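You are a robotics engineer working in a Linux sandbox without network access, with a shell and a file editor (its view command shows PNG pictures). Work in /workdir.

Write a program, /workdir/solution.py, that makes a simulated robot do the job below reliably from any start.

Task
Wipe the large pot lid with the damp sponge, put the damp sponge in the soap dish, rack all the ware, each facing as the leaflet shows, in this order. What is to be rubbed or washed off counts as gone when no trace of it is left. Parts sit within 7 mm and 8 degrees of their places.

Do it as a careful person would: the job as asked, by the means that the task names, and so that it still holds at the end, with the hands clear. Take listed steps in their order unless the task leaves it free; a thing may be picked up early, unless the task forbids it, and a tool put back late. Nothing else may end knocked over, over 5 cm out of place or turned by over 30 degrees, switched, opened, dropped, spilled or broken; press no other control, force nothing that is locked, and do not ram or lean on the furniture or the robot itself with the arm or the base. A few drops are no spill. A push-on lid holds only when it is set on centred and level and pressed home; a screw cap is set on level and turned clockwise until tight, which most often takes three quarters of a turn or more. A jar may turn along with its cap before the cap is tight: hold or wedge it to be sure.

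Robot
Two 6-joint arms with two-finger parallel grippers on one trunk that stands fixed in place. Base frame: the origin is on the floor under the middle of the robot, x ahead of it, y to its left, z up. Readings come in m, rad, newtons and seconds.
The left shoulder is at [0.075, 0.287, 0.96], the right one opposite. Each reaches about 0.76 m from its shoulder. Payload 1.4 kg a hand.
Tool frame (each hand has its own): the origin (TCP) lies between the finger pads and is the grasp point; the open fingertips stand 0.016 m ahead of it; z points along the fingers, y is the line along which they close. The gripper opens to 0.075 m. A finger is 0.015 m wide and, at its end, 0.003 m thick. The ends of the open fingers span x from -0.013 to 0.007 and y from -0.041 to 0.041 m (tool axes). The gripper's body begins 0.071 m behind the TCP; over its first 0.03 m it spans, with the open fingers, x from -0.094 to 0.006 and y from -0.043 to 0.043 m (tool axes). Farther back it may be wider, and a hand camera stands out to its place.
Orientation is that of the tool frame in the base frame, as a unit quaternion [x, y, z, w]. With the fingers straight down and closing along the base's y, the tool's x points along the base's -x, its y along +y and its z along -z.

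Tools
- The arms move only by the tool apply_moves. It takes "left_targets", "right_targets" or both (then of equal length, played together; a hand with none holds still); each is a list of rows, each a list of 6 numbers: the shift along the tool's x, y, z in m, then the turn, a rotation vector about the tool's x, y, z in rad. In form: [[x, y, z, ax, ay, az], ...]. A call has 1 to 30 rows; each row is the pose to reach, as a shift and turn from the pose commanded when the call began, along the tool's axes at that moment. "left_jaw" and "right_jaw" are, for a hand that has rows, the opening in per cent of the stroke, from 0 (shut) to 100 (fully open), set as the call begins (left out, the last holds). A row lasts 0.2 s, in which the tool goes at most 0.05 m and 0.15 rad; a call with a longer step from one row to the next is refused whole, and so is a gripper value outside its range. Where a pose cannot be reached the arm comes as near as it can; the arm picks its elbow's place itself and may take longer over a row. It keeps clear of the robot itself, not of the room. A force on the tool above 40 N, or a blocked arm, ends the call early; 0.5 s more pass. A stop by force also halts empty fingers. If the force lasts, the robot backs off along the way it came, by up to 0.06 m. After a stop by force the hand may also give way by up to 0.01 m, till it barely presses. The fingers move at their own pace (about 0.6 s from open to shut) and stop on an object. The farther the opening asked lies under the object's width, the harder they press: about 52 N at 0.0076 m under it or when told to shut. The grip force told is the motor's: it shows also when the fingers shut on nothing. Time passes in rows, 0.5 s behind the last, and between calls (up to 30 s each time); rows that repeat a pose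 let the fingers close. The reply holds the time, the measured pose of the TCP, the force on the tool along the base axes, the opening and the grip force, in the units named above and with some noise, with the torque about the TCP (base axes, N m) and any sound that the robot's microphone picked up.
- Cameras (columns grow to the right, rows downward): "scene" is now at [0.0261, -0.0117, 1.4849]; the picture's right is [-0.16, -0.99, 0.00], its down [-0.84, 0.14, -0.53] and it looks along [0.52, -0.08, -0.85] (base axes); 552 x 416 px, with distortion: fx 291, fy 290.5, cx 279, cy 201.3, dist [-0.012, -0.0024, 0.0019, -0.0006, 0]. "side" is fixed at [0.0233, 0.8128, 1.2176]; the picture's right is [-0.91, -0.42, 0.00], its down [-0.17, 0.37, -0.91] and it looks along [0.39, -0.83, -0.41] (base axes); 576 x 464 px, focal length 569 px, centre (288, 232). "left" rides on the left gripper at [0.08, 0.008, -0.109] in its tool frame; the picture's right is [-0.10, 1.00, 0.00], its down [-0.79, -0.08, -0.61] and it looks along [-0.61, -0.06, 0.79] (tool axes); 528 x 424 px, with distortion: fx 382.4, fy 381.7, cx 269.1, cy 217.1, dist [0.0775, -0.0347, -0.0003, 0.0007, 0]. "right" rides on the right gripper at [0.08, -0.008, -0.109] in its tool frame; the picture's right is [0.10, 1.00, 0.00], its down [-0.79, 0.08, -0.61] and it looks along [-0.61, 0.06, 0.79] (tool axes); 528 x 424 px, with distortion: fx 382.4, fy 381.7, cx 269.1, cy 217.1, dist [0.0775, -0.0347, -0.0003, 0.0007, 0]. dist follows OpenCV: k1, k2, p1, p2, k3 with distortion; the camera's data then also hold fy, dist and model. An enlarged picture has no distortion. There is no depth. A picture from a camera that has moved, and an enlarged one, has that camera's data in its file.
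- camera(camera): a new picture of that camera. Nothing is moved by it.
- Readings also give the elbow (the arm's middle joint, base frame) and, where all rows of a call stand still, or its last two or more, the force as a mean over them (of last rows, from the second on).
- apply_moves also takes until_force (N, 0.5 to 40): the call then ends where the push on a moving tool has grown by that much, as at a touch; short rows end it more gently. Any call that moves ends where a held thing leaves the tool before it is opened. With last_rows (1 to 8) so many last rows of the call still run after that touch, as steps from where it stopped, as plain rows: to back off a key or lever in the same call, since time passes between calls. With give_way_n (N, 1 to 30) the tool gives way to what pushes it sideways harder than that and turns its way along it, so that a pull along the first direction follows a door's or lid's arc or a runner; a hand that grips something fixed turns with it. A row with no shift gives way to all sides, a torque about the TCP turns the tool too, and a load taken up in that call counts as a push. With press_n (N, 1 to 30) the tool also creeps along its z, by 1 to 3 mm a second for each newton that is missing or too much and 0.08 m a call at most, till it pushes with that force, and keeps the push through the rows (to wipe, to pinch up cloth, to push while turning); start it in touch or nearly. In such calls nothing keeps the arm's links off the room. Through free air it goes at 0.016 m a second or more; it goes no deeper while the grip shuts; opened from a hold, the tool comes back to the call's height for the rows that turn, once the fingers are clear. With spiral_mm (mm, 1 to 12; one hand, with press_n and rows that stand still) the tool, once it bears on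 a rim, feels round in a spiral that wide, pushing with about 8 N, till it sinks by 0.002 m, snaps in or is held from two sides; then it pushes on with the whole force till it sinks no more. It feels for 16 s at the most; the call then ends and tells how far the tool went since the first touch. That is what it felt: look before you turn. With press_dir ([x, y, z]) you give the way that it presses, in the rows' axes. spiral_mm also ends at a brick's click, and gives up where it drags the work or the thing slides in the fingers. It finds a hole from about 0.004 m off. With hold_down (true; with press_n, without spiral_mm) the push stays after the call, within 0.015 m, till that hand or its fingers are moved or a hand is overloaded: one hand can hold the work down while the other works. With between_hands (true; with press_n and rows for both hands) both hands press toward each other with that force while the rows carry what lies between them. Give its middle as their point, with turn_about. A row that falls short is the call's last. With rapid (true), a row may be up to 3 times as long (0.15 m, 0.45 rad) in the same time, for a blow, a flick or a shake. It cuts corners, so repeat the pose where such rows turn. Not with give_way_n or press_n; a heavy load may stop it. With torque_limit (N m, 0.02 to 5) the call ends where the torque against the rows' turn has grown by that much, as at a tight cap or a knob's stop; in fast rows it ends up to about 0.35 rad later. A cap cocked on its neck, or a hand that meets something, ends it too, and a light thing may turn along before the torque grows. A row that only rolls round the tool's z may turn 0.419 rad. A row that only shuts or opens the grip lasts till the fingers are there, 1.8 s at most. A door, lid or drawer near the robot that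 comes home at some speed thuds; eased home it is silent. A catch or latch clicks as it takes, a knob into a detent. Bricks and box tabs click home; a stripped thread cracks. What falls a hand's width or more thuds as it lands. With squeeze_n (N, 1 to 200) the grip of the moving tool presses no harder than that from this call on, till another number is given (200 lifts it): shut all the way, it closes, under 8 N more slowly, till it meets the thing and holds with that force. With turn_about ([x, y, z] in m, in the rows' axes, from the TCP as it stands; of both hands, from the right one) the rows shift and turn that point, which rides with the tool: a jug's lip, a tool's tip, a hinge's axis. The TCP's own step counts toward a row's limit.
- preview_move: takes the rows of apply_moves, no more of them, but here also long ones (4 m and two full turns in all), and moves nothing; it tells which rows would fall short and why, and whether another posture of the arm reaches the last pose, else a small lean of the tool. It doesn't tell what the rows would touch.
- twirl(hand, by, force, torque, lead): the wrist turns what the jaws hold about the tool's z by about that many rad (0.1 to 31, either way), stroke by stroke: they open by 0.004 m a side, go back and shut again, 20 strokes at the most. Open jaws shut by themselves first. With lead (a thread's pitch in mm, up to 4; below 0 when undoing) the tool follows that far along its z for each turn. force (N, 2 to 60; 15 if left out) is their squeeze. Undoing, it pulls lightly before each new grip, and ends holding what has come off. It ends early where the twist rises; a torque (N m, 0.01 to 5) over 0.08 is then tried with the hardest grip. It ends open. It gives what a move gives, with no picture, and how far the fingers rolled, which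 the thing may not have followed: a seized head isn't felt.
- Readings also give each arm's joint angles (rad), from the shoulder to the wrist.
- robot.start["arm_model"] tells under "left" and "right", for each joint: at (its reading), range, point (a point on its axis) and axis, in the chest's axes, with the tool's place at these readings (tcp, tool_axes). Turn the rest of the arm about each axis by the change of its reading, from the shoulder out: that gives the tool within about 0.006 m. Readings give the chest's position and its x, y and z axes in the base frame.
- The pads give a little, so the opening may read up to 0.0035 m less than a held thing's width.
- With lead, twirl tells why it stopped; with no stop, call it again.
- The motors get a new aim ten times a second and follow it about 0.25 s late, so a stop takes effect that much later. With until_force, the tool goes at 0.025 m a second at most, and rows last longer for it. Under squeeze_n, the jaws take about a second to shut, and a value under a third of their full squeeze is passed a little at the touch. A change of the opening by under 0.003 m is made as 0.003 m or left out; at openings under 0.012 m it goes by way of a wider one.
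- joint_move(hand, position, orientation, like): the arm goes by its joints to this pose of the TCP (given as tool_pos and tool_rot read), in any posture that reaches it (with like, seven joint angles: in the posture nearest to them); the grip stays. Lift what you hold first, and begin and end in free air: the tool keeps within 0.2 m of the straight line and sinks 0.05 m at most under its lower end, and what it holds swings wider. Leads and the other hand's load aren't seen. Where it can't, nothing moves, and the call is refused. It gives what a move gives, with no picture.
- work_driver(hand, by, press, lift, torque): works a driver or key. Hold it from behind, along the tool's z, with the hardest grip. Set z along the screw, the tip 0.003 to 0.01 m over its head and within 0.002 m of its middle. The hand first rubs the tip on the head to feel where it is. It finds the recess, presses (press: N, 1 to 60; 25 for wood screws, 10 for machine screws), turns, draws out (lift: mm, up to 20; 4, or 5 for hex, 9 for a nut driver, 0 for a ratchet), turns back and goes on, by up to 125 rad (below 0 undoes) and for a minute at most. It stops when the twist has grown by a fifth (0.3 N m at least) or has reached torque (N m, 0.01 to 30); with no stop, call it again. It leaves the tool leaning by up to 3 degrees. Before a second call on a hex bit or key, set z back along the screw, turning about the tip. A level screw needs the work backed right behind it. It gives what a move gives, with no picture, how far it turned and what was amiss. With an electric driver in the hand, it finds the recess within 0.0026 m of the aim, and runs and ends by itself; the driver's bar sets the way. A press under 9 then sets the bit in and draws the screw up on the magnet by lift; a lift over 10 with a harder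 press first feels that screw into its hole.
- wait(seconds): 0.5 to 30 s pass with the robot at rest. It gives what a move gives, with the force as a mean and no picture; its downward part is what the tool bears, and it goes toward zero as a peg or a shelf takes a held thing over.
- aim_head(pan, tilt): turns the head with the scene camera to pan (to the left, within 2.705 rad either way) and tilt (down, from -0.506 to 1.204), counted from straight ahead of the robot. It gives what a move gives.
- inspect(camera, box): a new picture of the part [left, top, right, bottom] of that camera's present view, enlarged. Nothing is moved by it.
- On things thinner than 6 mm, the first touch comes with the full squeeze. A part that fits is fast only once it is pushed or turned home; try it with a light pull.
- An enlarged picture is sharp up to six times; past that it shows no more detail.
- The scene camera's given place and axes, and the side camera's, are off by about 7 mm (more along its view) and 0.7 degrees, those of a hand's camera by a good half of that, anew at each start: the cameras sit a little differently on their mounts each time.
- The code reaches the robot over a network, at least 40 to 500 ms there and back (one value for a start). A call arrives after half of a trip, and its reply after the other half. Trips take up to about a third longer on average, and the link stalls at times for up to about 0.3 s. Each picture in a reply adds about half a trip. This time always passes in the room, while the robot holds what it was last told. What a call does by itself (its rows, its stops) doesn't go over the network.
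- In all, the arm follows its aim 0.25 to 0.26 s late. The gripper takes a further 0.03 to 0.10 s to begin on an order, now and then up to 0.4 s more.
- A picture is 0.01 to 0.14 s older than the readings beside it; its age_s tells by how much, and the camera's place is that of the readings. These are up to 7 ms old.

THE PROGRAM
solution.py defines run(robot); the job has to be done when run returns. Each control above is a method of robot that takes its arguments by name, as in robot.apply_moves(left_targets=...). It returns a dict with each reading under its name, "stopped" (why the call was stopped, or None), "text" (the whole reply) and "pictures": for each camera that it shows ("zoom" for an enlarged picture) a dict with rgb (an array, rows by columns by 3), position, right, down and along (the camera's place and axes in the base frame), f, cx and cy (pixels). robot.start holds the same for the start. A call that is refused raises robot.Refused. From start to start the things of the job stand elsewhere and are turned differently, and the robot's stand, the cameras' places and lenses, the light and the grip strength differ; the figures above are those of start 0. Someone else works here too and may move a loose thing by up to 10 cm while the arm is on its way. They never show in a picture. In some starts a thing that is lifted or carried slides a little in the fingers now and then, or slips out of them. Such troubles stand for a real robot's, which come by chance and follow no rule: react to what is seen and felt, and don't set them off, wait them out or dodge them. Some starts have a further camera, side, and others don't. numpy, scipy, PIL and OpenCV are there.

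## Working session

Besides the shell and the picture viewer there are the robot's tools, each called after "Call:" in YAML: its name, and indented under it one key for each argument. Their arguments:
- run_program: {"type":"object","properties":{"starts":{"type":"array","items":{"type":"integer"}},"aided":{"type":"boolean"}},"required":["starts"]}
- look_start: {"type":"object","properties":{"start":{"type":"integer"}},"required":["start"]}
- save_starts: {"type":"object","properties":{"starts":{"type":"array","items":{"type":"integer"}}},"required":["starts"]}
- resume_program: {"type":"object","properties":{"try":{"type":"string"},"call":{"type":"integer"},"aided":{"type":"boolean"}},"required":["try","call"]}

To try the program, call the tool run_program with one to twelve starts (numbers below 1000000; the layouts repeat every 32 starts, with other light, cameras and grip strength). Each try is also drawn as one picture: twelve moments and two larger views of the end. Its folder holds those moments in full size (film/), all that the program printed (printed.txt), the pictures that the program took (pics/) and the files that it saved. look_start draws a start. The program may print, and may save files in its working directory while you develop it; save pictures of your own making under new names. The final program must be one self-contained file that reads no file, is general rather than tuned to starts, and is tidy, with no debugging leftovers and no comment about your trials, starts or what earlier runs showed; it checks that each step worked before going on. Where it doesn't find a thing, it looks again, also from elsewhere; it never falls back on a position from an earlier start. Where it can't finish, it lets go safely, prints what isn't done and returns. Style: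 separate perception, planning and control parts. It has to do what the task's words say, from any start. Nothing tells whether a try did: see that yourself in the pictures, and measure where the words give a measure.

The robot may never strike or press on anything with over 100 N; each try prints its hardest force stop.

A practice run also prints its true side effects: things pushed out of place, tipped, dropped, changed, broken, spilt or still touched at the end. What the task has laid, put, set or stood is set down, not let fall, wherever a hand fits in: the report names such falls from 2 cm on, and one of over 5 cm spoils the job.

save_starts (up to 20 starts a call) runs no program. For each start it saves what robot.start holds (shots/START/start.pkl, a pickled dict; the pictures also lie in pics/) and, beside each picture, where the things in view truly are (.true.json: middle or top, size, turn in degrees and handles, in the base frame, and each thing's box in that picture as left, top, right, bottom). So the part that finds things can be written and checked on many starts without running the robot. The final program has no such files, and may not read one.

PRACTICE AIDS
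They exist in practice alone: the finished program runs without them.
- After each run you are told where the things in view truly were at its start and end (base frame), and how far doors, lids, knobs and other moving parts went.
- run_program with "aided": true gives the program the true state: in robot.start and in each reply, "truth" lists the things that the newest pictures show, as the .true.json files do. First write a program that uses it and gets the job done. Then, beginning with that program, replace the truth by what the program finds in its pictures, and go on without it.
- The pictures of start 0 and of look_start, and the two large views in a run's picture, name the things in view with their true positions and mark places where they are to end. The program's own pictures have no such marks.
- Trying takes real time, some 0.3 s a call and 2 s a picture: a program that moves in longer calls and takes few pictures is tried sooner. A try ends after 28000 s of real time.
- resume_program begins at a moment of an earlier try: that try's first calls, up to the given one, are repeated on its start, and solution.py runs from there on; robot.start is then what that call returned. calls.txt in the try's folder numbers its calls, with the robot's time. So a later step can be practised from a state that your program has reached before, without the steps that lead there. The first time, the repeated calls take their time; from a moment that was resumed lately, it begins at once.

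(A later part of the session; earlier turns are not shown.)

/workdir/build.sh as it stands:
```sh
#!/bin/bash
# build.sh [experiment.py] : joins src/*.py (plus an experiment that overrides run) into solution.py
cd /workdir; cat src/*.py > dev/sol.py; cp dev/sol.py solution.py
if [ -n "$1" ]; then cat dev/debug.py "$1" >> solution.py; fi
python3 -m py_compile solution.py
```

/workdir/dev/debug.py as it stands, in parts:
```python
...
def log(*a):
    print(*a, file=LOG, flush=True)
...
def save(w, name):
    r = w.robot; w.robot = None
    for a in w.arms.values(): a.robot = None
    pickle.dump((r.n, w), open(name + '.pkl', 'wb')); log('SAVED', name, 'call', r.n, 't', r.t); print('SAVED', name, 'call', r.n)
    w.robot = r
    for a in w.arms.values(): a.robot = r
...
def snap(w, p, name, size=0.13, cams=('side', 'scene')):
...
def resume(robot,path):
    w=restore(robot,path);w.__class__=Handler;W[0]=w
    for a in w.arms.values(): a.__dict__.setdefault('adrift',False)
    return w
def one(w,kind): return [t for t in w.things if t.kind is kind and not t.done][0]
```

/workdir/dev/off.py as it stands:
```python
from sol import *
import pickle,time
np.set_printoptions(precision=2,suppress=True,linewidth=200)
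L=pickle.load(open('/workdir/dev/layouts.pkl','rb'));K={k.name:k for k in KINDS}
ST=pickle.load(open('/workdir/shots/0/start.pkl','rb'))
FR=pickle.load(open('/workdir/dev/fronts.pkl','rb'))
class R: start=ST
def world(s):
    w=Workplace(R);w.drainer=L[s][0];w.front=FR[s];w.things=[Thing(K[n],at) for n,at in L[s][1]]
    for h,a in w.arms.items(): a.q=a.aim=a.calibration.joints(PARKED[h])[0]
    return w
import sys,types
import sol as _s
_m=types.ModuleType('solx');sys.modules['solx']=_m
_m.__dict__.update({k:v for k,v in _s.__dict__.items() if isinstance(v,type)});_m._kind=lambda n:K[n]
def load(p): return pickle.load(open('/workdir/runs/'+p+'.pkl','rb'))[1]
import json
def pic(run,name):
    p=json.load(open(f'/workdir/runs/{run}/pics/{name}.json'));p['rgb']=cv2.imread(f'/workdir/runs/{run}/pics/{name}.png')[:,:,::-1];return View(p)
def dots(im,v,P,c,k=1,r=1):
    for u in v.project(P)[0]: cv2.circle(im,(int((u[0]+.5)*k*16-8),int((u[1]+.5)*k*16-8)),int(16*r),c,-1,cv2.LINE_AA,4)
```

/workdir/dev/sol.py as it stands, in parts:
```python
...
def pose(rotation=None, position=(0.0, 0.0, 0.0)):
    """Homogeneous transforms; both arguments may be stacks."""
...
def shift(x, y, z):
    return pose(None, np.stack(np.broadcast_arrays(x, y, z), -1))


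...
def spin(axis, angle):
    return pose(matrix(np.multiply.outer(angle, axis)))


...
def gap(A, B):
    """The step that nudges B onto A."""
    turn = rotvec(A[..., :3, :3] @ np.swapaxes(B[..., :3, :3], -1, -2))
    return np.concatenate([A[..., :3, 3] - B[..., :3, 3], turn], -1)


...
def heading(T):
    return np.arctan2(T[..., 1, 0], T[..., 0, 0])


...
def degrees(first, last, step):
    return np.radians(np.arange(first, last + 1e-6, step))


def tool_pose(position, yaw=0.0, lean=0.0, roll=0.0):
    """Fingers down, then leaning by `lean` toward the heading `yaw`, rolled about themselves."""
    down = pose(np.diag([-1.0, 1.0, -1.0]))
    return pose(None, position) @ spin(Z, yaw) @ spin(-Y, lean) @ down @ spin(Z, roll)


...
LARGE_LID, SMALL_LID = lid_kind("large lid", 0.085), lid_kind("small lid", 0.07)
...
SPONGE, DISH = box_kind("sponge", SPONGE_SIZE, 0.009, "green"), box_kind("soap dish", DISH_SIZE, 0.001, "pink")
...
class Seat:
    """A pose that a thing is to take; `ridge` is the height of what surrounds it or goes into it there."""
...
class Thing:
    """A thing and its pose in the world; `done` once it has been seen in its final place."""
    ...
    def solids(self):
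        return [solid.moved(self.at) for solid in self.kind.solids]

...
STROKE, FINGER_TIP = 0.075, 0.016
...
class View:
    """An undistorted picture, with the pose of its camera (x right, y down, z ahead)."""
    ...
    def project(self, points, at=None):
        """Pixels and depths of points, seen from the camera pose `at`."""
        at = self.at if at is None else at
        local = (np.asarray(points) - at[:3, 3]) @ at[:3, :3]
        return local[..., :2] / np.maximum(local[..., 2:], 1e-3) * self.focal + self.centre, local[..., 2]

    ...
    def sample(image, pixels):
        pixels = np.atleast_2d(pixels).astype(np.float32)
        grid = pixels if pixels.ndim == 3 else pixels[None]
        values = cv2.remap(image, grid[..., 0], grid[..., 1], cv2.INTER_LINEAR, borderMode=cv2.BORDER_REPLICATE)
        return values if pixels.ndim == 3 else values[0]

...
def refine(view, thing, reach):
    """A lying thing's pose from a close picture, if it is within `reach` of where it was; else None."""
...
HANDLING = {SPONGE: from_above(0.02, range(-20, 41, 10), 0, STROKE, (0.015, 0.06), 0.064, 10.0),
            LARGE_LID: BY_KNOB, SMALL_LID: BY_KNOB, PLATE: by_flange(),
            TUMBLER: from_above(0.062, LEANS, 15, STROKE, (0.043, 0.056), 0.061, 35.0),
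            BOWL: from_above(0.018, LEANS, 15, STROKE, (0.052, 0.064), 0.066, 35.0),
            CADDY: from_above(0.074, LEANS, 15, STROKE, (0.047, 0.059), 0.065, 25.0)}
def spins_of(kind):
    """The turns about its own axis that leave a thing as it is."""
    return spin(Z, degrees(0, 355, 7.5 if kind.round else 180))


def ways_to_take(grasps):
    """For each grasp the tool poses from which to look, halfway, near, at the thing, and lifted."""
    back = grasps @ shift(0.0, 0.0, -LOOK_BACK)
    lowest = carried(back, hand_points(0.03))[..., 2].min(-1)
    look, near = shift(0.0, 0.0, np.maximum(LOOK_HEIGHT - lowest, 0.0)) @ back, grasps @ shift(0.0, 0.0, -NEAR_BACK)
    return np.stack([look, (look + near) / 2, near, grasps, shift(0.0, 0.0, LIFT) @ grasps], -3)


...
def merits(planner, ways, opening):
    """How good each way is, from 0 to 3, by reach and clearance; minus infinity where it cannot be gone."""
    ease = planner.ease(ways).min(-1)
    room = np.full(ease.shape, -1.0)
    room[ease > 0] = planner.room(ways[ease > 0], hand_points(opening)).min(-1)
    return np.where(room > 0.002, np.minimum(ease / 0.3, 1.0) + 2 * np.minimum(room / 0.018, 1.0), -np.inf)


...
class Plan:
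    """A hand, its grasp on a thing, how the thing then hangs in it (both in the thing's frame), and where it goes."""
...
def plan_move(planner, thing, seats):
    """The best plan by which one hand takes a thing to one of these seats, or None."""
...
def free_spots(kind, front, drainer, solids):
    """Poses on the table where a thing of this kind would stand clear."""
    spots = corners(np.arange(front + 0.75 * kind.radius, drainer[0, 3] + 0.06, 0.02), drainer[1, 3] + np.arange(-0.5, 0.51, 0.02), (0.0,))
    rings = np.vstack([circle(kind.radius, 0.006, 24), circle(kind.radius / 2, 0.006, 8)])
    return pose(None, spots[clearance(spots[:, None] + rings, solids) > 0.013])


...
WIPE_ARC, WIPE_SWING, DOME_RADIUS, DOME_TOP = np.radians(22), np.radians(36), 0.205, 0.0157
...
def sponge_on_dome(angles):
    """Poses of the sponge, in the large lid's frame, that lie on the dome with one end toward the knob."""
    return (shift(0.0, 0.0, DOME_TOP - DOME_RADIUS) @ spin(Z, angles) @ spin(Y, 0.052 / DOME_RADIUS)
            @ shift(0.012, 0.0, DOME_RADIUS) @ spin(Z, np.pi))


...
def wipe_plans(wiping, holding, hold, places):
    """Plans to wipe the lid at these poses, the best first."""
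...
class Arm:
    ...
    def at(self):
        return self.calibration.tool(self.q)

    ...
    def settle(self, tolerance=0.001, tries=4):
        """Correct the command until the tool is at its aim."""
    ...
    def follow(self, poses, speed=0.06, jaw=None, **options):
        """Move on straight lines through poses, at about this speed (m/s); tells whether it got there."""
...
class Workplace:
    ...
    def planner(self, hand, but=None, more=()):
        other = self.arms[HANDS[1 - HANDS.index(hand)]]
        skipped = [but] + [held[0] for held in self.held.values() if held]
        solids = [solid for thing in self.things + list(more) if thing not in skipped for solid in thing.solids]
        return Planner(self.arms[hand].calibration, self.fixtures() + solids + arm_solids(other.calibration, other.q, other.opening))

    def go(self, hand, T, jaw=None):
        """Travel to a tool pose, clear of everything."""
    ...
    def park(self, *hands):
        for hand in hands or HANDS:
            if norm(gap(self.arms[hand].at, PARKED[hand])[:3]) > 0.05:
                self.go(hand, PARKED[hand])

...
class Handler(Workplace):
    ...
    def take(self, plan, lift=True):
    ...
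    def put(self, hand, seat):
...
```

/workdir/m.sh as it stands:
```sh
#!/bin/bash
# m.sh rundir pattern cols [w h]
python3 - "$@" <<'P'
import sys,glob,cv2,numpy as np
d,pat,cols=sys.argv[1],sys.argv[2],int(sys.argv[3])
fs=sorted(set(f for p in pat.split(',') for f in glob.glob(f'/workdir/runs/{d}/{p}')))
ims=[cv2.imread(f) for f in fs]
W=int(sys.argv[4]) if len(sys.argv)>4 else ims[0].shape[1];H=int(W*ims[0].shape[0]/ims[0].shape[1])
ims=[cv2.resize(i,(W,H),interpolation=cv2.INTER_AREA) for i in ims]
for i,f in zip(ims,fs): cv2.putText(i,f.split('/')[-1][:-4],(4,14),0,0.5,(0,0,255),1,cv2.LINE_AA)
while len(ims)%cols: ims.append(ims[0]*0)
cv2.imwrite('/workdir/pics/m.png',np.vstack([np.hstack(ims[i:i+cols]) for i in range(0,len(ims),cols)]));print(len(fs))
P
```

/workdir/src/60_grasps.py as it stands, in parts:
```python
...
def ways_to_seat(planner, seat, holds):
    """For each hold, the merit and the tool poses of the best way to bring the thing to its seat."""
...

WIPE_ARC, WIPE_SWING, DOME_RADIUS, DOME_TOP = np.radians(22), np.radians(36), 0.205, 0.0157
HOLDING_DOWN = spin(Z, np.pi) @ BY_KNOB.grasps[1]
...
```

```bash
cd /workdir && cat > dev/e9.py <<'E'
def run(robot):
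    w=resume(robot,'015_start0/calibrated');R,L=w.arms['right'],w.arms['left'];D=w.drainer;w.front=0.292
    sp,lid,dish=one(w,SPONGE),one(w,LARGE_LID),one(w,DISH)
    g=HANDLING[SPONGE].grasps[5];gs=spins_of(SPONGE)@g;m=merits(w.planner('right',sp),ways_to_take(sp.at@gs),STROKE);log(m)
    spots=free_spots(LARGE_LID,w.front,D,w.planner('left',lid).solids[5:])
    places=(spots[:,None]@spin(Z,degrees(0,345,15))).reshape(-1,4,4)
    keep=w.things;w.things=[t for t in keep if t is not sp]
    wp=next(wipe_plans(w.planner('right',lid),w.planner('left',lid),g,places));log(wp.merit,wp.at[:3,3],heading(wp.at));w.things=keep
    lid.at=shift(*lid.at[:3,3])@spin(Z,np.radians(135))
    seat=Seat(LARGE_LID,wp.at,0.0,False);plan=plan_move(w.planner('left',lid),lid,[seat]);log(plan.merit)
    w.take(plan);w.put('left',seat);w.park('left')
    w.take(Plan(0,'right',sp,gs[m.argmax()],g))
    S=lambda a,dz:shift(0,0,dz)@lid.at@sponge_on_dome(np.array(a))@g
    w.go('right',S(0,0.06)@shift(0,0,-0.12))
    w.take(Plan(0,'left',lid,wp.knob_grasp,wp.knob_grasp),False)
    p=lid.at[:3,3]+[0,0,0.02]
    snap(w,p,'pre',0.12,('side','scene','left'))
    R.follow([S(0,0.03)@shift(0,0,-0.04),S(0,0.01)],0.1);R.settle()
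    snap(w,p,'hover',0.12,('side','scene','left'));w.wp=wp;w.g=g;save(w,'wipe')
    R.follow([S(0,-0.006)]*2,0.02);log(R.force,gap(R.at,S(0,0))*1000,'wall',time.time()-T0)
    snap(w,p,'on',0.12,('side','scene','left'))
    for i in range(2):
        R.follow(list(S(degrees(0,22,11),-0.006))+list(S(-degrees(-11,22,11),-0.006))+list(S(degrees(-11,0,11),-0.006)),0.08);log(R.force,gap(R.at,S(0,0))*1000,'wall',time.time()-T0,w.robot.t)
        R.follow([S(0,0.02),S(0,0.03)@shift(0,0,-0.08)],0.1);snap(w,p,'w%d'%i,0.12,('side','scene','left'));R.follow([S(0,0.02),S(0,-0.006)],0.1)
E
./build.sh dev/e9.py
```

```text
(no output)
```

Call:
resume_program:
  try: "015_start0"
  call: 58

```text
start 0: the program ran to its end; ended at 242 s after 78 calls; force stops 0; side effects: drainer lid large is still touched; drainer sponge is still touched; picture: runs/025_start0/film.png
truly, at the start (base frame, m): 
truly, at the end (base frame, m): 
SAVED wipe call 120
```

```bash
cd /workdir && cut -c1-260 runs/025_start0/log.txt | tail -n 24; ./m.sh 025_start0 'd*pre.png,d01*hover.png,d*on.png,d*w?.png' 1
```

```text
[-inf 2.76]
2.8011364666607683 [0.36 0.25 0.  ] -1.8325957145940461
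2.8245980341672055
  look large lid 0.8571514583781913 [-0.55  1.19 -0.48  0.03 -0.47  6.4 ]
  look large lid 0.8500024061839936 [ 1.27  0.56  0.56  0.44 -0.54 -2.83]
  shut large lid open 0.0295 F [-0.6 -0.3  0. ] miss [-0.91  0.12 -0.68 -1.19  7.76  3.68] () t 141.6 wall 15
  lifted large lid open 0.029 F [ 1.8 -0.7 -0.9] miss [-2.19  0.89 -2.62 11.38 19.81  5.42] () t 145.7 wall 19
  hover large lid open 0.029 F [ 0.5  0.6 -0.3] miss [-0.34 -1.95 -1.56 -9.29 10.58  0.48] () t 157.3 wall 29
  in large lid open 0.029 F [-0.8 -0.2 -1.3] miss [ 0.46 -0.77  0.58  3.09 -4.44 -3.22] (np.float64(0.0010679761314139693),) t 162.0 wall 34
  out large lid open 0.0459 F [ 0.   0.4 -0.4] miss [  2.06   1.21   1.03   3.97 -13.55  -0.82] () t 164.9 wall 36
  look sponge 0.8598571536488891 [-1.08  1.84  0.63 -0.04  0.05 21.3 ]
  look sponge 0.8447431015240356 [ -1.12   0.08   0.14   0.6   -0.04 -20.75]
  shut sponge open 0.0347 F [-1.4 -1.3  2.7] miss [ 1.58  1.05 -0.02  4.4  -4.8  -2.5 ] () t 189.3 wall 53
  lifted sponge open 0.0319 F [ 0.2 -0.2 -1.1] miss [-0.61 -2.75 -1.47 -6.07  8.41 -5.95] () t 193.1 wall 61
  look large lid 0.8642500085615527 [ 0.01  2.51  1.47 -0.17  0.16 -3.05]
  look large lid 0.8405512467530233 [ 0.32  1.87 -1.34  0.74 -0.05  5.15]
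  shut large lid open 0.0292 F [-0.4  0.  -0.3] miss [ 0.21 -0.11 -0.83 -3.54 -1.36  6.9 ] () t 209.5 wall 100
SAVED wipe call 120 t 217.4
[-1.1 -2.6  8.1] [ 2.47  2.15  0.52 13.1  -6.52 -2.63] wall 143.39629125595093
[-2.5 -1.9  5.2] [-0.96  6.1   1.65 33.13  7.26 -4.91] wall 179.67121005058289 226.2
[-2.  -2.1  5. ] [-0.29  7.06  1.43 32.78  5.13 -1.41] wall 235.65561246871948 236.7
5
```

View /workdir/pics/m.png

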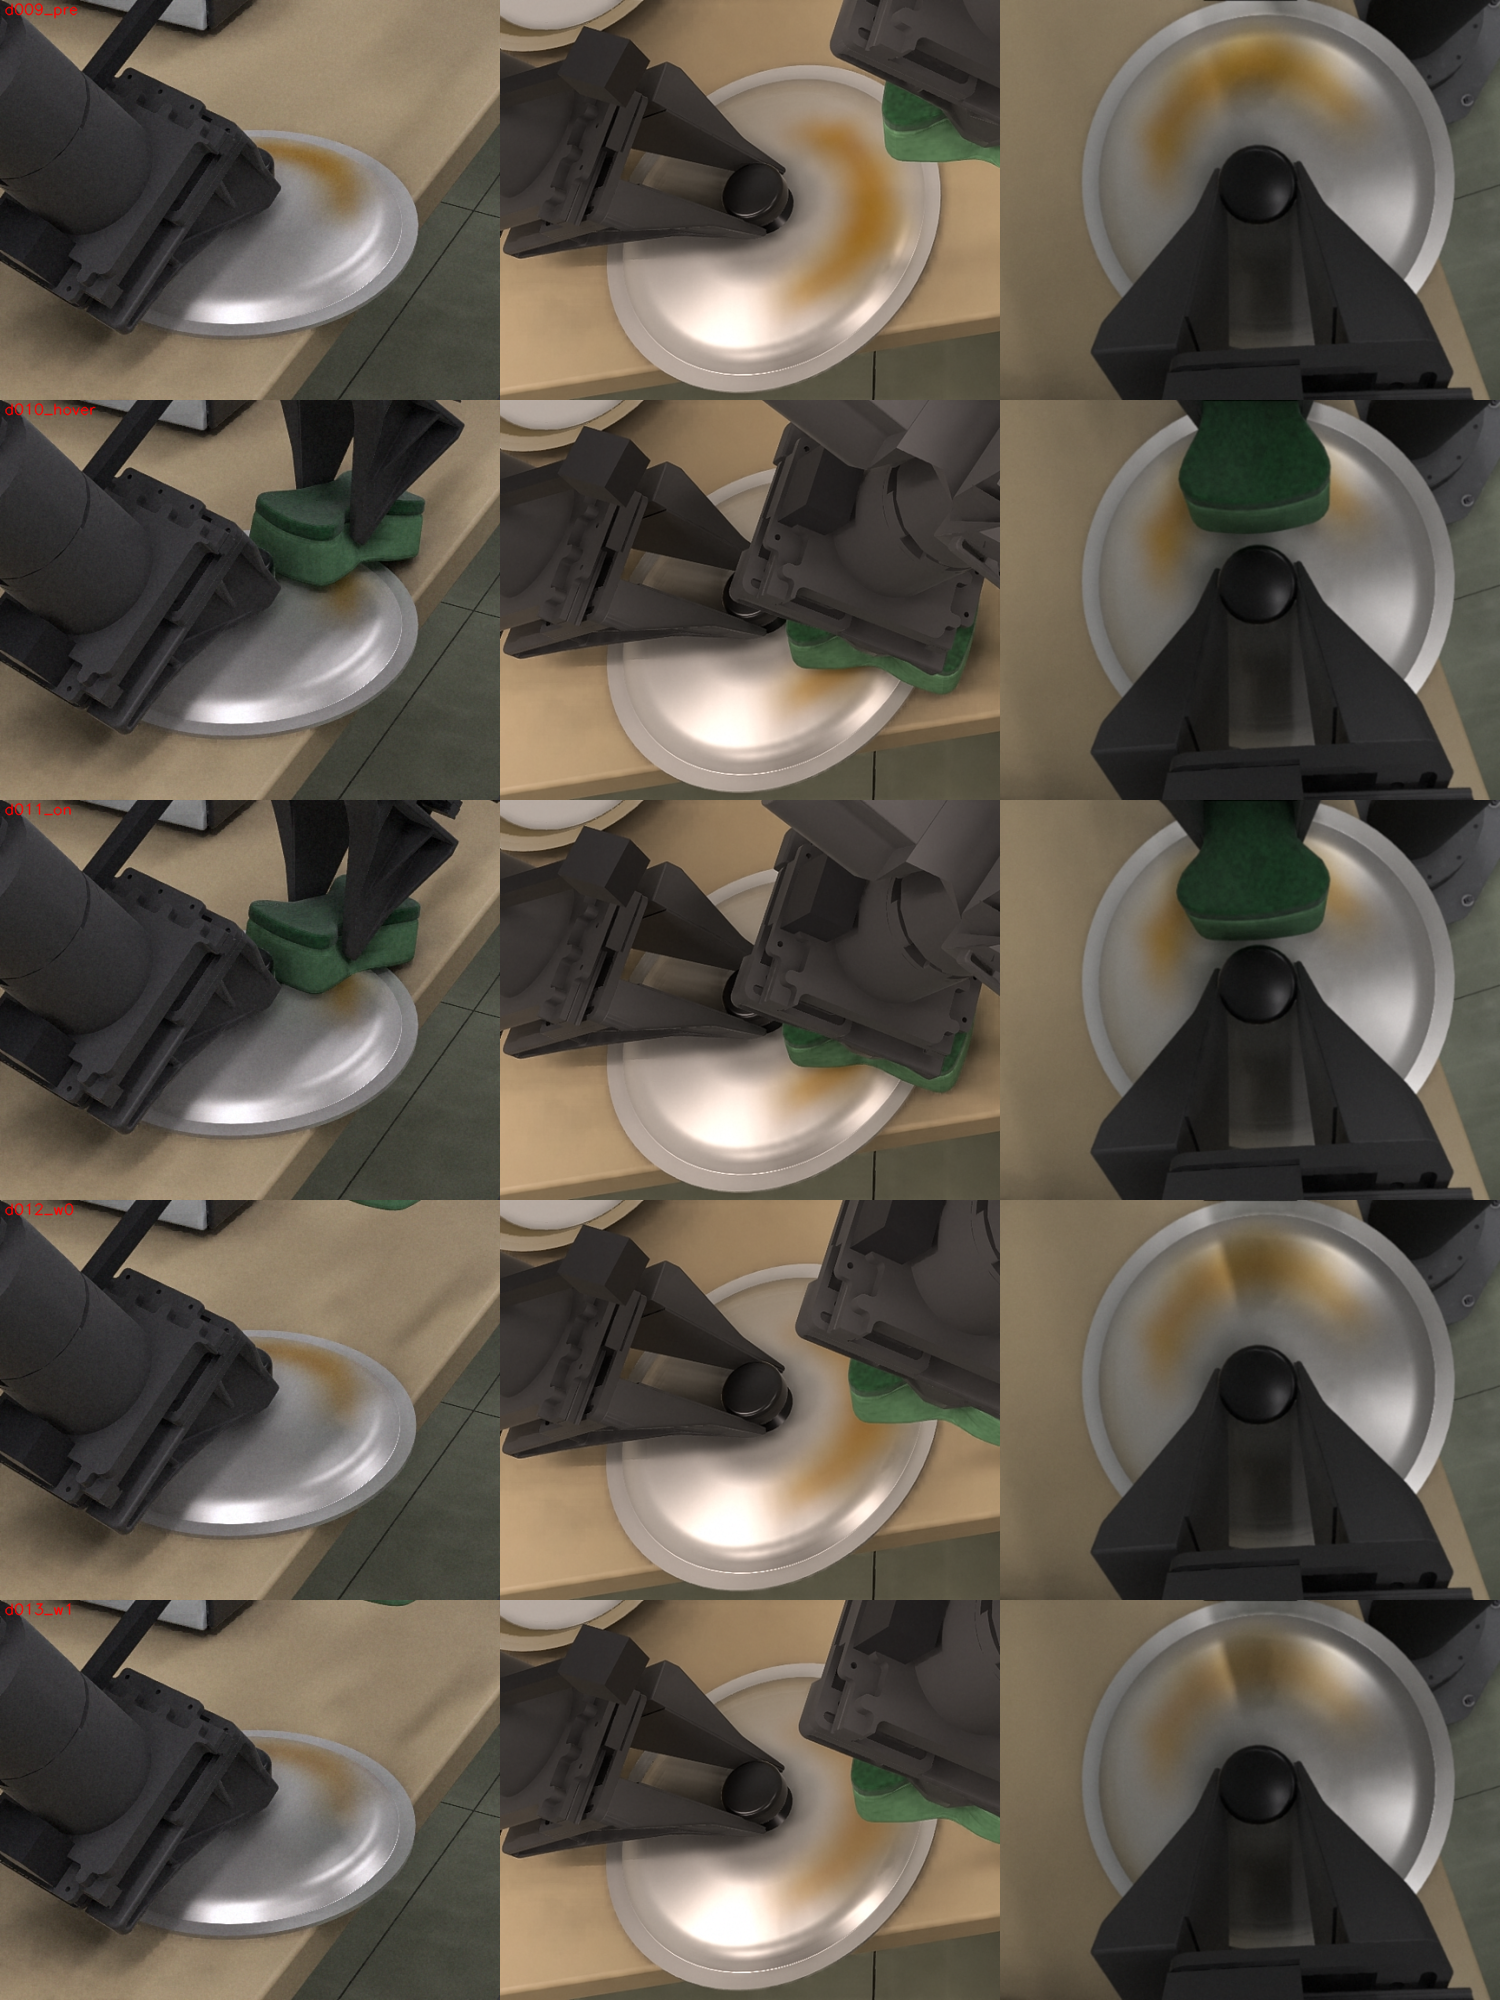

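```bash
cd /workdir && cat > dev/e10.py <<'E'
def run(robot):
    w=resume(robot,'025_start0/wipe');R,L=w.arms['right'],w.arms['left'];lid=one(w,LARGE_LID);g=w.g;kg=w.wp.knob_grasp;A=lid.at.copy();out=[]
    S=lambda a,dz:shift(0,0,dz)@A@sponge_on_dome(np.array(a))@g
    def look(n):
        R.follow([S(0,0.02),S(0,0.05)@shift(0,0,-0.09)],0.15);v=L.look();out.append((v.rgb,v.at,v.focal,v.centre,A));cv2.imwrite('s%s.png'%n,v.rgb[:,:,::-1]);pickle.dump(out,open('stain.pkl','wb'))
        R.follow([S(0,0.02),S(0,0.0)],0.15)
    look(0)
    for i in range(8):
        R.follow([S(0,-0.008)],0.05)
        R.follow(list(S(degrees(0,22,11),-0.008))+list(S(-degrees(-11,22,11),-0.008))+list(S(degrees(-11,22,11),-0.008))+list(S(-degrees(-11,22,11),-0.008))+list(S(degrees(-11,0,11),-0.008)),0.11);log(R.force,L.force,gap(R.at,S(0,0))*1000,'wall',time.time()-T0,w.robot.t,R.opening)
        look(i+1)
        if i==4: break
E
./build.sh dev/e10.py
```

```text
(no output)
```

Call:
resume_program:
  try: "025_start0"
  call: 120

```text
start 0: the program ran to its end; ended at 287 s after 33 calls; force stops 0; side effects: drainer lid large is still touched; drainer sponge is still touched; picture: runs/026_start0/film.png
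truly, at the start (base frame, m): 
truly, at the end (base frame, m):
```

```bash
cd /workdir && cut -c1-260 runs/026_start0/log.txt | tail -n 24; ./m.sh 026_start0 's?.png' 3
```

```text
[-1.5 -2.3  5.7] [1.6 0.1 0.2] [-0.26  7.31  0.62 36.1   7.66 -6.94] wall 288.26101303100586 231.1 0.032
[-2.3 -2.3  6.1] [1.6 0.1 0.2] [-0.19  6.84  0.3  33.67  7.58 -8.37] wall 387.82833552360535 244.0 0.032
[-0.8 -1.8  4.5] [1.6 0.1 0.2] [-0.37  7.08  0.2  33.45  8.66 -6.31] wall 482.42068314552307 257.0 0.032
[-2.3 -1.1  6.1] [1.6 0.1 0.2] [-0.61  7.63 -0.1  34.18  6.85  2.06] wall 575.4427161216736 270.3 0.032
[-3.3 -1.8  6.2] [1.6 0.1 0.2] [-0.36  7.44  0.68 35.85  3.94  0.75] wall 669.3572959899902 283.6 0.032
6
```

View /workdir/pics/m.png

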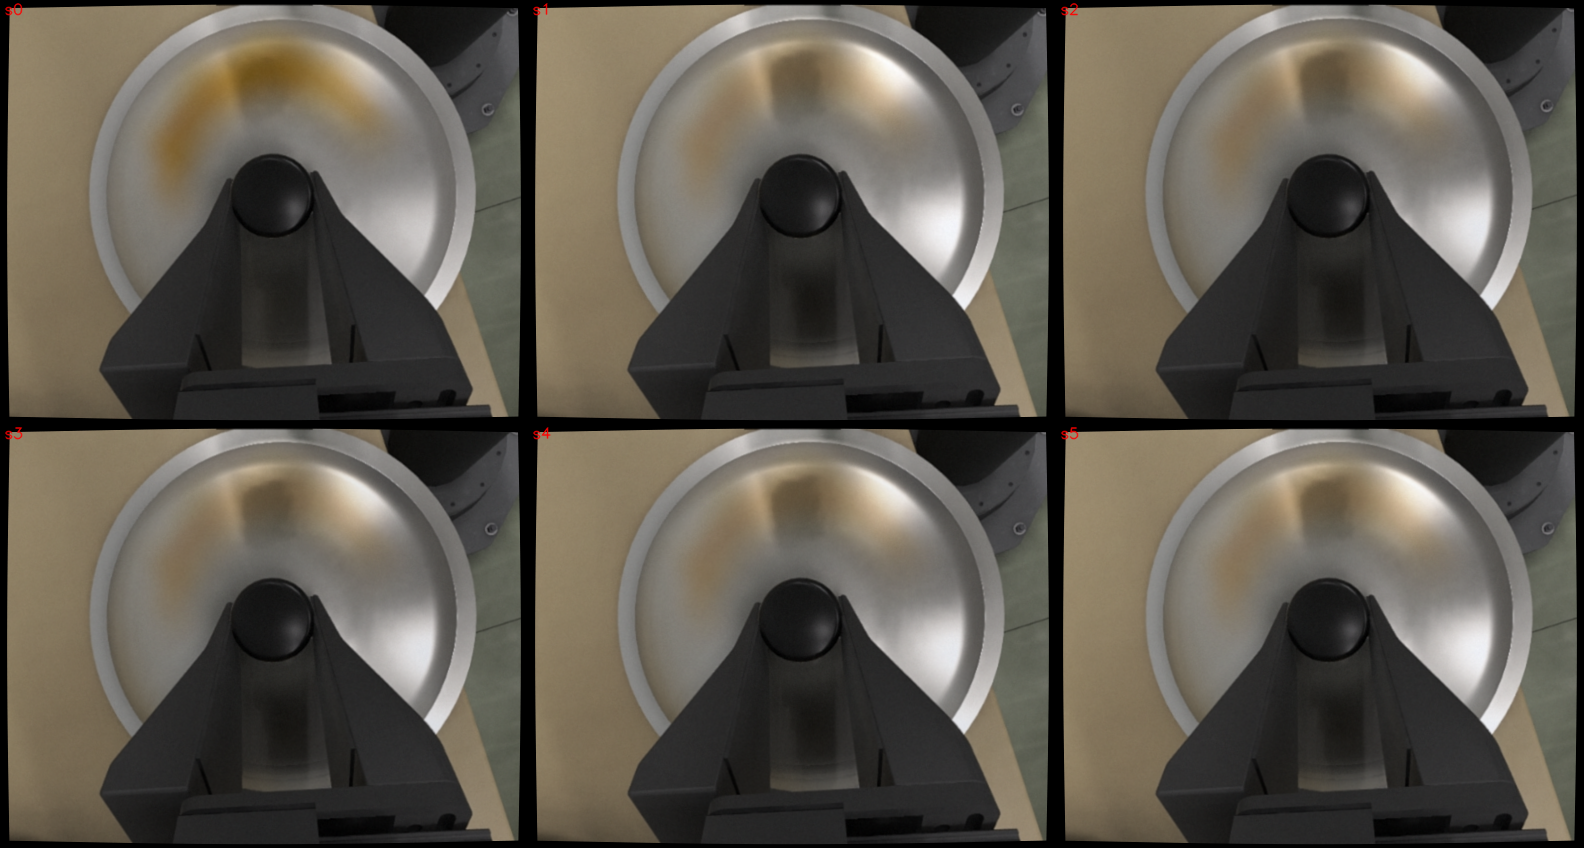

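```bash
cd /workdir && cat > dev/e10.py <<'E'
def run(robot):
    w=resume(robot,'025_start0/wipe');R,L=w.arms['right'],w.arms['left'];lid=one(w,LARGE_LID);g=w.g;kg=w.wp.knob_grasp;A=lid.at.copy();out=[]
    S=lambda a,dz:shift(0,0,dz)@A@sponge_on_dome(np.array(a))@g
    def look(n):
        R.follow([S(0,0.02),S(0,0.05)@shift(0,0,-0.09)],0.15);v=L.look();out.append((v.rgb,v.at,v.focal,v.centre,A));cv2.imwrite('s%s.png'%n,v.rgb[:,:,::-1]);pickle.dump(out,open('stain.pkl','wb'))
        R.follow([S(0,0.02),S(0,0.004)],0.15)
    now=0
    for i,sw in enumerate((36,0,-36,-50,50)):
        L.follow(list(A@spin(Z,np.radians(np.linspace(now,sw,5)[1:]))@kg),0.1);now=sw;log('L',L.force,gap(L.at,A@spin(Z,np.radians(sw))@kg)*1000)
        R.follow([S(0,-0.008)],0.05)
        R.follow(list(S(degrees(0,22,11),-0.008))+list(S(-degrees(-11,22,11),-0.008))+list(S(degrees(-11,22,11),-0.008))+list(S(-degrees(-11,22,11),-0.008))+list(S(degrees(-11,0,11),-0.008)),0.11);log(R.force,L.force,gap(R.at,S(0,0))*1000,'wall',time.time()-T0,w.robot.t,R.opening)
        look(i+1)
    save(w,'wiped')
E
./build.sh dev/e10.py
```

```text
(no output)
```

Call:
resume_program:
  try: "025_start0"
  call: 120

```text
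start 0: the program ran to its end; ended at 299 s after 35 calls; force stops 0; side effects: drainer lid large is still touched; drainer sponge is still touched; picture: runs/027_start0/film.png
truly, at the start (base frame, m): 
truly, at the end (base frame, m): 
SAVED wiped call 155
```

```bash
cd /workdir && cut -c1-260 runs/027_start0/log.txt | tail -n 24; ./m.sh 027_start0 's?.png' 3
```

```text
L [-1.  -0.3 -1. ] [ -4.15  -0.79  -1.68   7.39  -3.47 -22.86]
[-1.8 -1.4  5.1] [-1.  -0.3 -1. ] [  0.21   5.9   -0.16  34.01   2.18 -11.07] wall 65.52522087097168 230.1 0.032
L [ 0.1 -0.2  0.6] [  3.97  -0.06  -1.19   0.53 -11.83  23.14]
[-2.7 -1.4  4.7] [ 0.1 -0.2  0.6] [ 0.31  6.16 -0.43 34.49  8.74 -8.99] wall 144.85520553588867 245.9 0.032
L [-1.3 -0.7  0. ] [ 2.14 -2.28 -0.51 -0.32 -1.73 27.78]
[-2.2 -2.1  5.4] [-1.3 -0.7  0. ] [  0.18   6.65  -0.2   36.15   4.9  -11.76] wall 226.81222534179688 261.8 0.032
L [0.4 0.4 1.1] [-0.59 -1.14 -0.72  2.59  7.51 15.37]
[-2.5 -3.3  5.7] [0.4 0.4 1.1] [  0.92   6.33  -1.06  30.73   2.68 -12.53] wall 331.63302874565125 277.0 0.032
L [-1.1  0.4 -0.2] [ -5.84   0.59  -2.89   5.35  10.89 -22.35]
[-2.5 -2.3  5.1] [-1.1  0.4 -0.2] [  1.71   6.16  -0.67  38.31   0.03 -13.66] wall 462.4480519294739 295.6 0.032
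SAVED wiped call 155 t 299.2
5
```

View /workdir/pics/m.png

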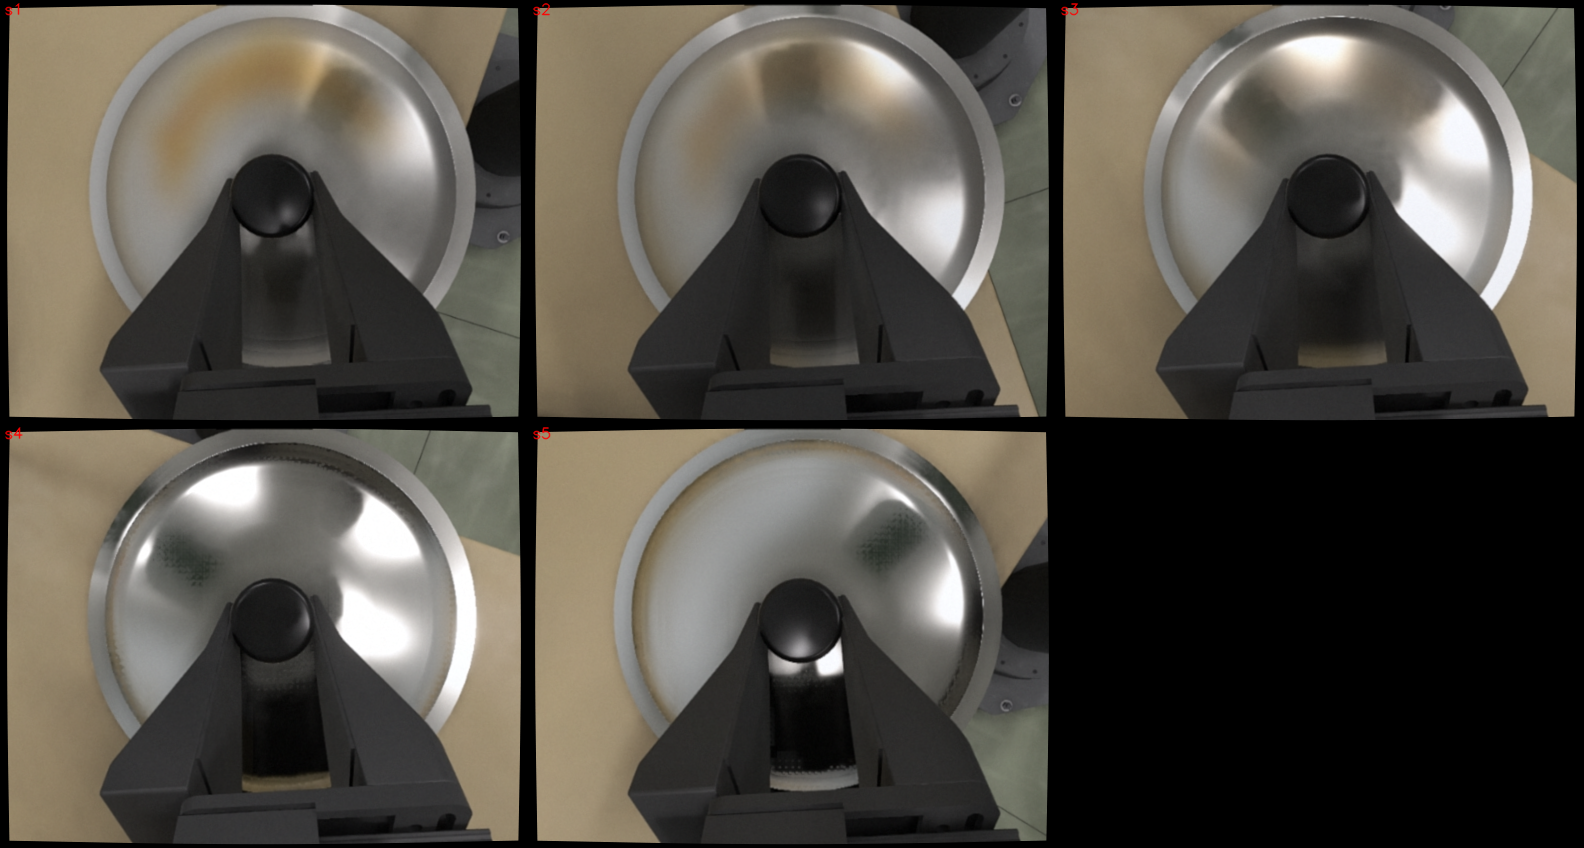

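```bash
cd /workdir/dev && cat > t34.py <<'E'
from off import *
rows=[]
for run in ('026','027'):
  for k,(rgb,at,f,c,A) in enumerate(pickle.load(open(f'../runs/{run}_start0/stain.pkl','rb'))):
    if run=='026' and k>1: continue
    v=View(dict(rgb=rgb,f=f[0],fy=f[1],cx=c[0]+.5,cy=c[1]+.5,position=at[:3,3],right=at[:3,0],down=at[:3,1],along=at[:3,2]))
    sw=0 if run=='026' else (36,0,-36,-50,50)[k]
    t=Thing(LARGE_LID,A@spin(Z,np.radians(sw)));T=refine(v,t,0.012);T=pose(None,T[:3,3])@pose(t.at[:3,:3])
    r,a=np.meshgrid(np.arange(0.022,0.075,0.002),degrees(-110,110,2),indexing='ij')
    P=np.stack([r*np.cos(a),r*np.sin(a),DOME_TOP-r**2/2/DOME_RADIUS],-1)@T[:3,:3].T+T[:3,3]
    s=v.sample(v.smooth,v.project(P)[0]);y=np.log(s[...,0]+10)-np.log(s[...,2]+10)
    mid=np.abs(a[0])<1.2
    print(run,k,(np.median(y[:,mid],axis=1)*100).round().astype(int))
    rows.append(np.hstack([s[...,::-1],np.dstack([np.clip(y*800+40,0,255)]*3)]))
cv2.imwrite('../pics/m.png',cv2.resize(np.vstack(rows).astype(np.uint8),None,fx=5,fy=5,interpolation=cv2.INTER_NEAREST))
E
python3 t34.py
```

```text
026 0 [ 5  5  5  6  8 11 14 19 25 34 44 55 66 74 74 69 63 54 43 33 27 22 17 14 11 10  9]
026 1 [ 5  5  5  6  7  9 11 14 18 22 26 30 34 36 35 34 32 28 24 20 17 14 11 10 10 10 10]
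027 0 [ 5  5  5  6  8 10 13 16 20 25 31 37 42 45 46 44 42 37 32 28 22 18 16 15 15 15 13]
027 1 [ 5  5  5  6  7  8 11 13 15 18 22 25 28 28 28 27 26 23 19 16 13 11 10 10 11 12 11]
027 2 [ 6  6  6  6  7  8  9 10 12 13 14 16 17 17 17 17 16 14 12 10  8  7  6  7  9  9  9]
027 3 [ 7  6  7  6  6  6  6  5  5  4  4  4  3  3  3  3  3  3  2  3  2  2  2  4  6  9 12]
027 4 [ 6  5  5  4  3  3  2  1  0  0  0  0  0  0  1  1  2  2  2  3  3  3  3  5 11 17 28]
```

View /workdir/pics/m.png

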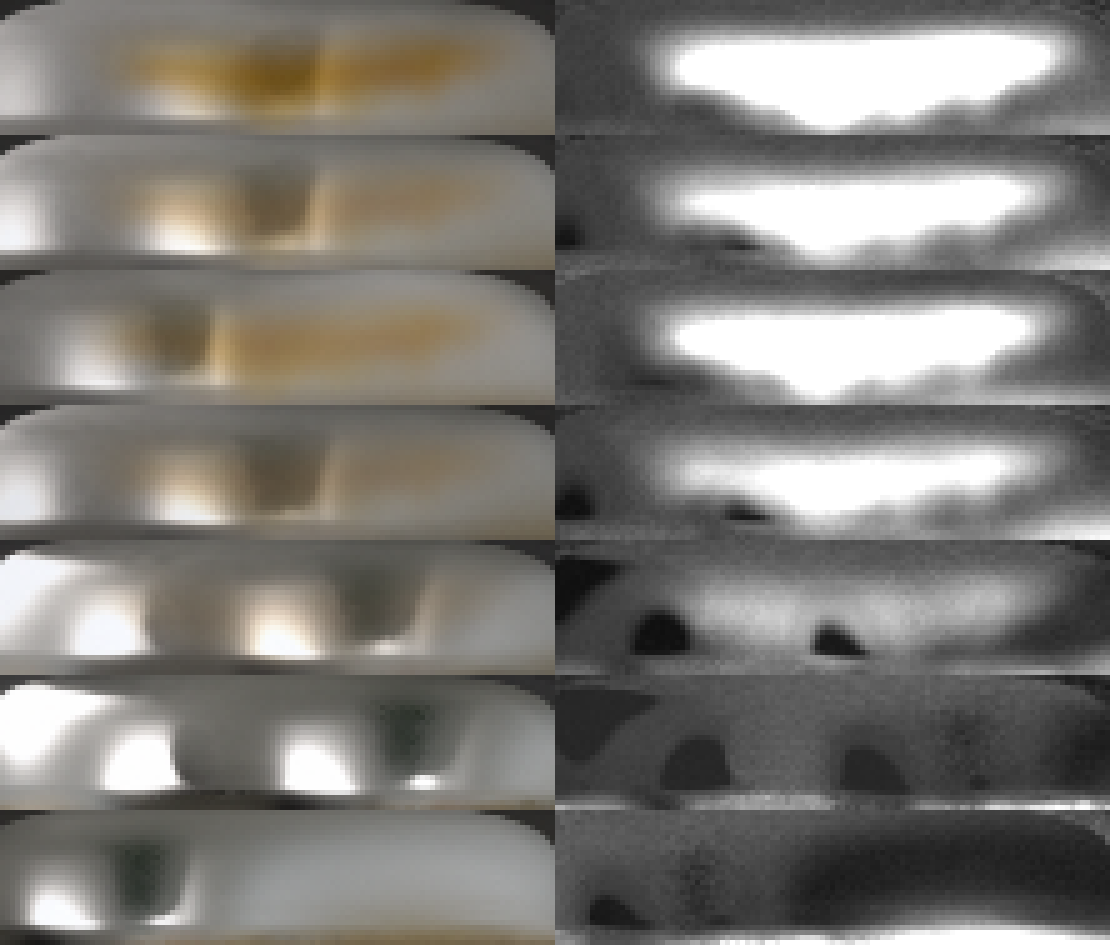

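```bash
cd /workdir && sed -i 's/np.radians(22), np.radians(36), 0.205/np.radians(22), np.radians(45), 0.205/' src/60_grasps.py && ./build.sh && cd dev && cat > t27.py <<'E'
from off import *
import sys
hold=tool_pose(0.02*Z,0,np.radians(30))@shift(0,0,-0.006)
f=lambda b:('%.1f@%d,%d/%d a%d'%(b.merit,*(100*(b.at)[:2,3]),np.degrees(heading(b.at)),b.apart*1000) if b else '-')
for s in [int(x) for x in sys.argv[1:]] or range(32):
    w=world(s);D=w.drainer;t0=time.time();o=''
    lid,sp,dish=([t for t in w.things if t.kind is k][0] for k in (LARGE_LID,SPONGE,DISH))
    for gone in ((lid,),(lid,sp)):
        w=world(s);w.things=[t for t in w.things if t.kind not in [g.kind for g in gone]]
        spots=free_spots(LARGE_LID,w.front,D,w.planner('left').solids[5:]);spots=np.concatenate([lid.at[None],spots])
        places=(spots[:,None]@spin(Z,degrees(0,345,15))).reshape(-1,4,4)
        w.things=[t for t in w.things if t.kind is not SPONGE]
        o+=' | '+f(next(wipe_plans(w.planner('right'),w.planner('left'),hold,places),None))
    tk=merits(w.planner('right',more=[lid]),ways_to_take(sp.at@spins_of(SPONGE)@hold),STROKE)
    w.things.remove([t for t in w.things if t.kind is DISH][0])
    pt=ways_to_seat(w.planner('right'),Seat(SPONGE,dish.at@shift(0,0,0.002),0.016),hold[None])[0]
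    print(s,'lid',(lid.at[:2,3]),'sp',sp.at[:2,3],'%d'%np.degrees(heading(sp.at)),'dish',dish.at[:2,3],'%d'%np.degrees(heading(dish.at)),o,'take',tk,'put',pt,flush=True)
E
python3 t27.py
```

```text
0 lid [0.43 0.21] sp [0.39 0.02] -87 dish [ 0.36 -0.1 ] -91  | 2.8@35,27/-105 a28 | 2.8@35,27/-105 a28 take [-inf 2.76] put [-inf]
1 lid [0.5  0.34] sp [0.45 0.19] -80 dish [0.43 0.05] -86  | - | - take [-inf -inf] put [-inf]
2 lid [0.4  0.33] sp [0.37 0.17] -75 dish [0.41 0.04] -90  | 2.5@36,31/-105 a28 | 2.7@36,25/-105 a28 take [-inf 2.76] put [-inf]
3 lid [0.42 0.42] sp [0.47 0.61] 3 dish [0.39 0.16] -89  | - | - take [-inf -inf] put [-inf]
4 lid [0.39 0.19] sp [0.36 0.03] -91 dish [ 0.33 -0.1 ] -87  | 2.3@36,22/-120 a28 | 2.3@36,22/-120 a28 take [-inf 2.76] put [-inf]
5 lid [0.48 0.29] sp [0.41 0.12] 14 dish [ 0.39 -0.01] -89  | 2.6@37,24/-105 a28 | 2.6@37,24/-105 a28 take [2.76 -inf] put [-inf]
6 lid [0.43 0.41] sp [0.4  0.25] -90 dish [0.38 0.1 ] -75  | - | 2.6@37,26/-105 a28 take [-inf -inf] put [-inf]
7 lid [0.42 0.37] sp [0.4  0.14] 81 dish [0.37 0.01] -88  | 2.6@36,29/-105 a28 | 2.7@36,25/-105 a28 take [2.76 -inf] put [-inf]
8 lid [0.37 0.31] sp [0.3  0.14] 9 dish [0.3  0.01] -91  | 2.9@34,27/-105 a28 | 2.9@34,27/-105 a28 take [-inf -inf] put [-inf]
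9 lid [0.39 0.31] sp [0.36 0.13] 83 dish [ 0.32 -0.02] 85  | 2.7@34,29/-105 a28 | 2.8@34,27/-105 a28 take [2.76 -inf] put [1.67]
10 lid [0.44 0.26] sp [0.37 0.07] -31 dish [ 0.37 -0.08] -84  | 2.7@36,26/-105 a28 | 2.7@36,26/-105 a28 take [ 2.4 -inf] put [-inf]
11 lid [0.42 0.36] sp [0.38 0.15] -11 dish [0.39 0.04] 84  | 2.5@37,28/-105 a28 | 2.6@37,24/-105 a28 take [-inf -inf] put [1.93]
12 lid [0.46 0.33] sp [0.44 0.17] 11 dish [ 0.42 -0.  ] 65  | 2.6@37,29/-105 a28 | 2.7@37,25/-105 a28 take [-inf -inf] put [-inf]
13 lid [0.4  0.33] sp [0.34 0.15] 61 dish [ 0.35 -0.01] -76  | 2.7@33,31/-105 a28 | 2.9@33,27/-105 a28 take [2.76 -inf] put [-inf]
14 lid [0.46 0.27] sp [0.41 0.11] -89 dish [ 0.37 -0.05] -79  | 2.7@36,25/-105 a28 | 2.7@36,25/-105 a28 take [-inf 2.76] put [-inf]
15 lid [0.41 0.38] sp [0.38 0.21] -87 dish [0.4  0.05] -88  | - | 2.7@36,26/-105 a28 take [-inf -inf] put [-inf]
16 lid [0.46 0.27] sp [0.41 0.1 ] -54 dish [ 0.44 -0.07] -89  | - | - take [-inf -inf] put [-inf]
17 lid [0.43 0.29] sp [0.39 0.12] -80 dish [ 0.39 -0.01] -90  | 2.6@36,27/-105 a28 | 2.7@36,25/-105 a28 take [-inf 2.76] put [-inf]
18 lid [0.42 0.35] sp [0.38 0.17] 84 dish [0.36 0.03] -89  | - | 2.6@37,26/-105 a28 take [2.76 -inf] put [-inf]
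19 lid [0.42 0.31] sp [0.34 0.12] -78 dish [ 0.32 -0.02] 82  | 2.8@35,27/-105 a28 | 2.8@35,27/-105 a28 take [-inf 2.76] put [-inf]
20 lid [0.39 0.42] sp [0.32 0.21] -18 dish [0.33 0.08] 78  | - | 2.8@33,28/-105 a28 take [-inf -inf] put [-inf]
21 lid [0.45 0.38] sp [0.45 0.18] -15 dish [0.43 0.03] -89  | - | 2.3@40,23/-105 a28 take [-inf -inf] put [-inf]
22 lid [0.4 0.4] sp [0.41 0.25] -31 dish [0.33 0.01] 72  | - | 2.9@33,26/-105 a28 take [-inf -inf] put [2.98]
23 lid [0.4  0.44] sp [0.39 0.12] -74 dish [0.4  0.01] -1  | 2.6@37,27/-105 a28 | 2.7@37,25/-105 a28 take [-inf 2.76] put [2.85]
24 lid [0.45 0.34] sp [0.39 0.18] -91 dish [0.38 0.08] 0  | - | 2.6@36,27/-105 a28 take [-inf 2.34] put [2.64]
25 lid [0.43 0.32] sp [0.39 0.16] 67 dish [0.4 0. ] -88  | 2.3@37,31/-105 a28 | 2.6@37,25/-105 a28 take [2.76 -inf] put [-inf]
26 lid [0.41 0.29] sp [0.39 0.12] -65 dish [ 0.39 -0.02] -83  | 2.9@34,26/-105 a28 | 2.9@34,26/-105 a28 take [-inf 2.76] put [-inf]
27 lid [0.41 0.39] sp [0.32 0.24] -7 dish [0.33 0.11] -85  | - | - take [-inf -inf] put [-inf]
28 lid [0.38 0.2 ] sp [0.32 0.05] 34 dish [ 0.32 -0.08] -88  | 2.9@34,26/-105 a28 | 2.9@34,26/-105 a28 take [1.31 -inf] put [-inf]
29 lid [0.49 0.31] sp [0.42 0.14] -55 dish [ 0.43 -0.02] 85  | - | - take [-inf -inf] put [-inf]
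30 lid [0.43 0.35] sp [0.38 0.14] -78 dish [ 0.39 -0.02] 2  | 2.5@37,28/-105 a28 | 2.6@37,24/-105 a28 take [-inf 2.76] put [2.98]
31 lid [0.44 0.25] sp [0.36 0.1 ] -42 dish [ 0.4  -0.02] -13  | 2.6@37,24/-105 a28 | 2.6@37,24/-105 a28 take [-inf 1.95] put [2.98]
```

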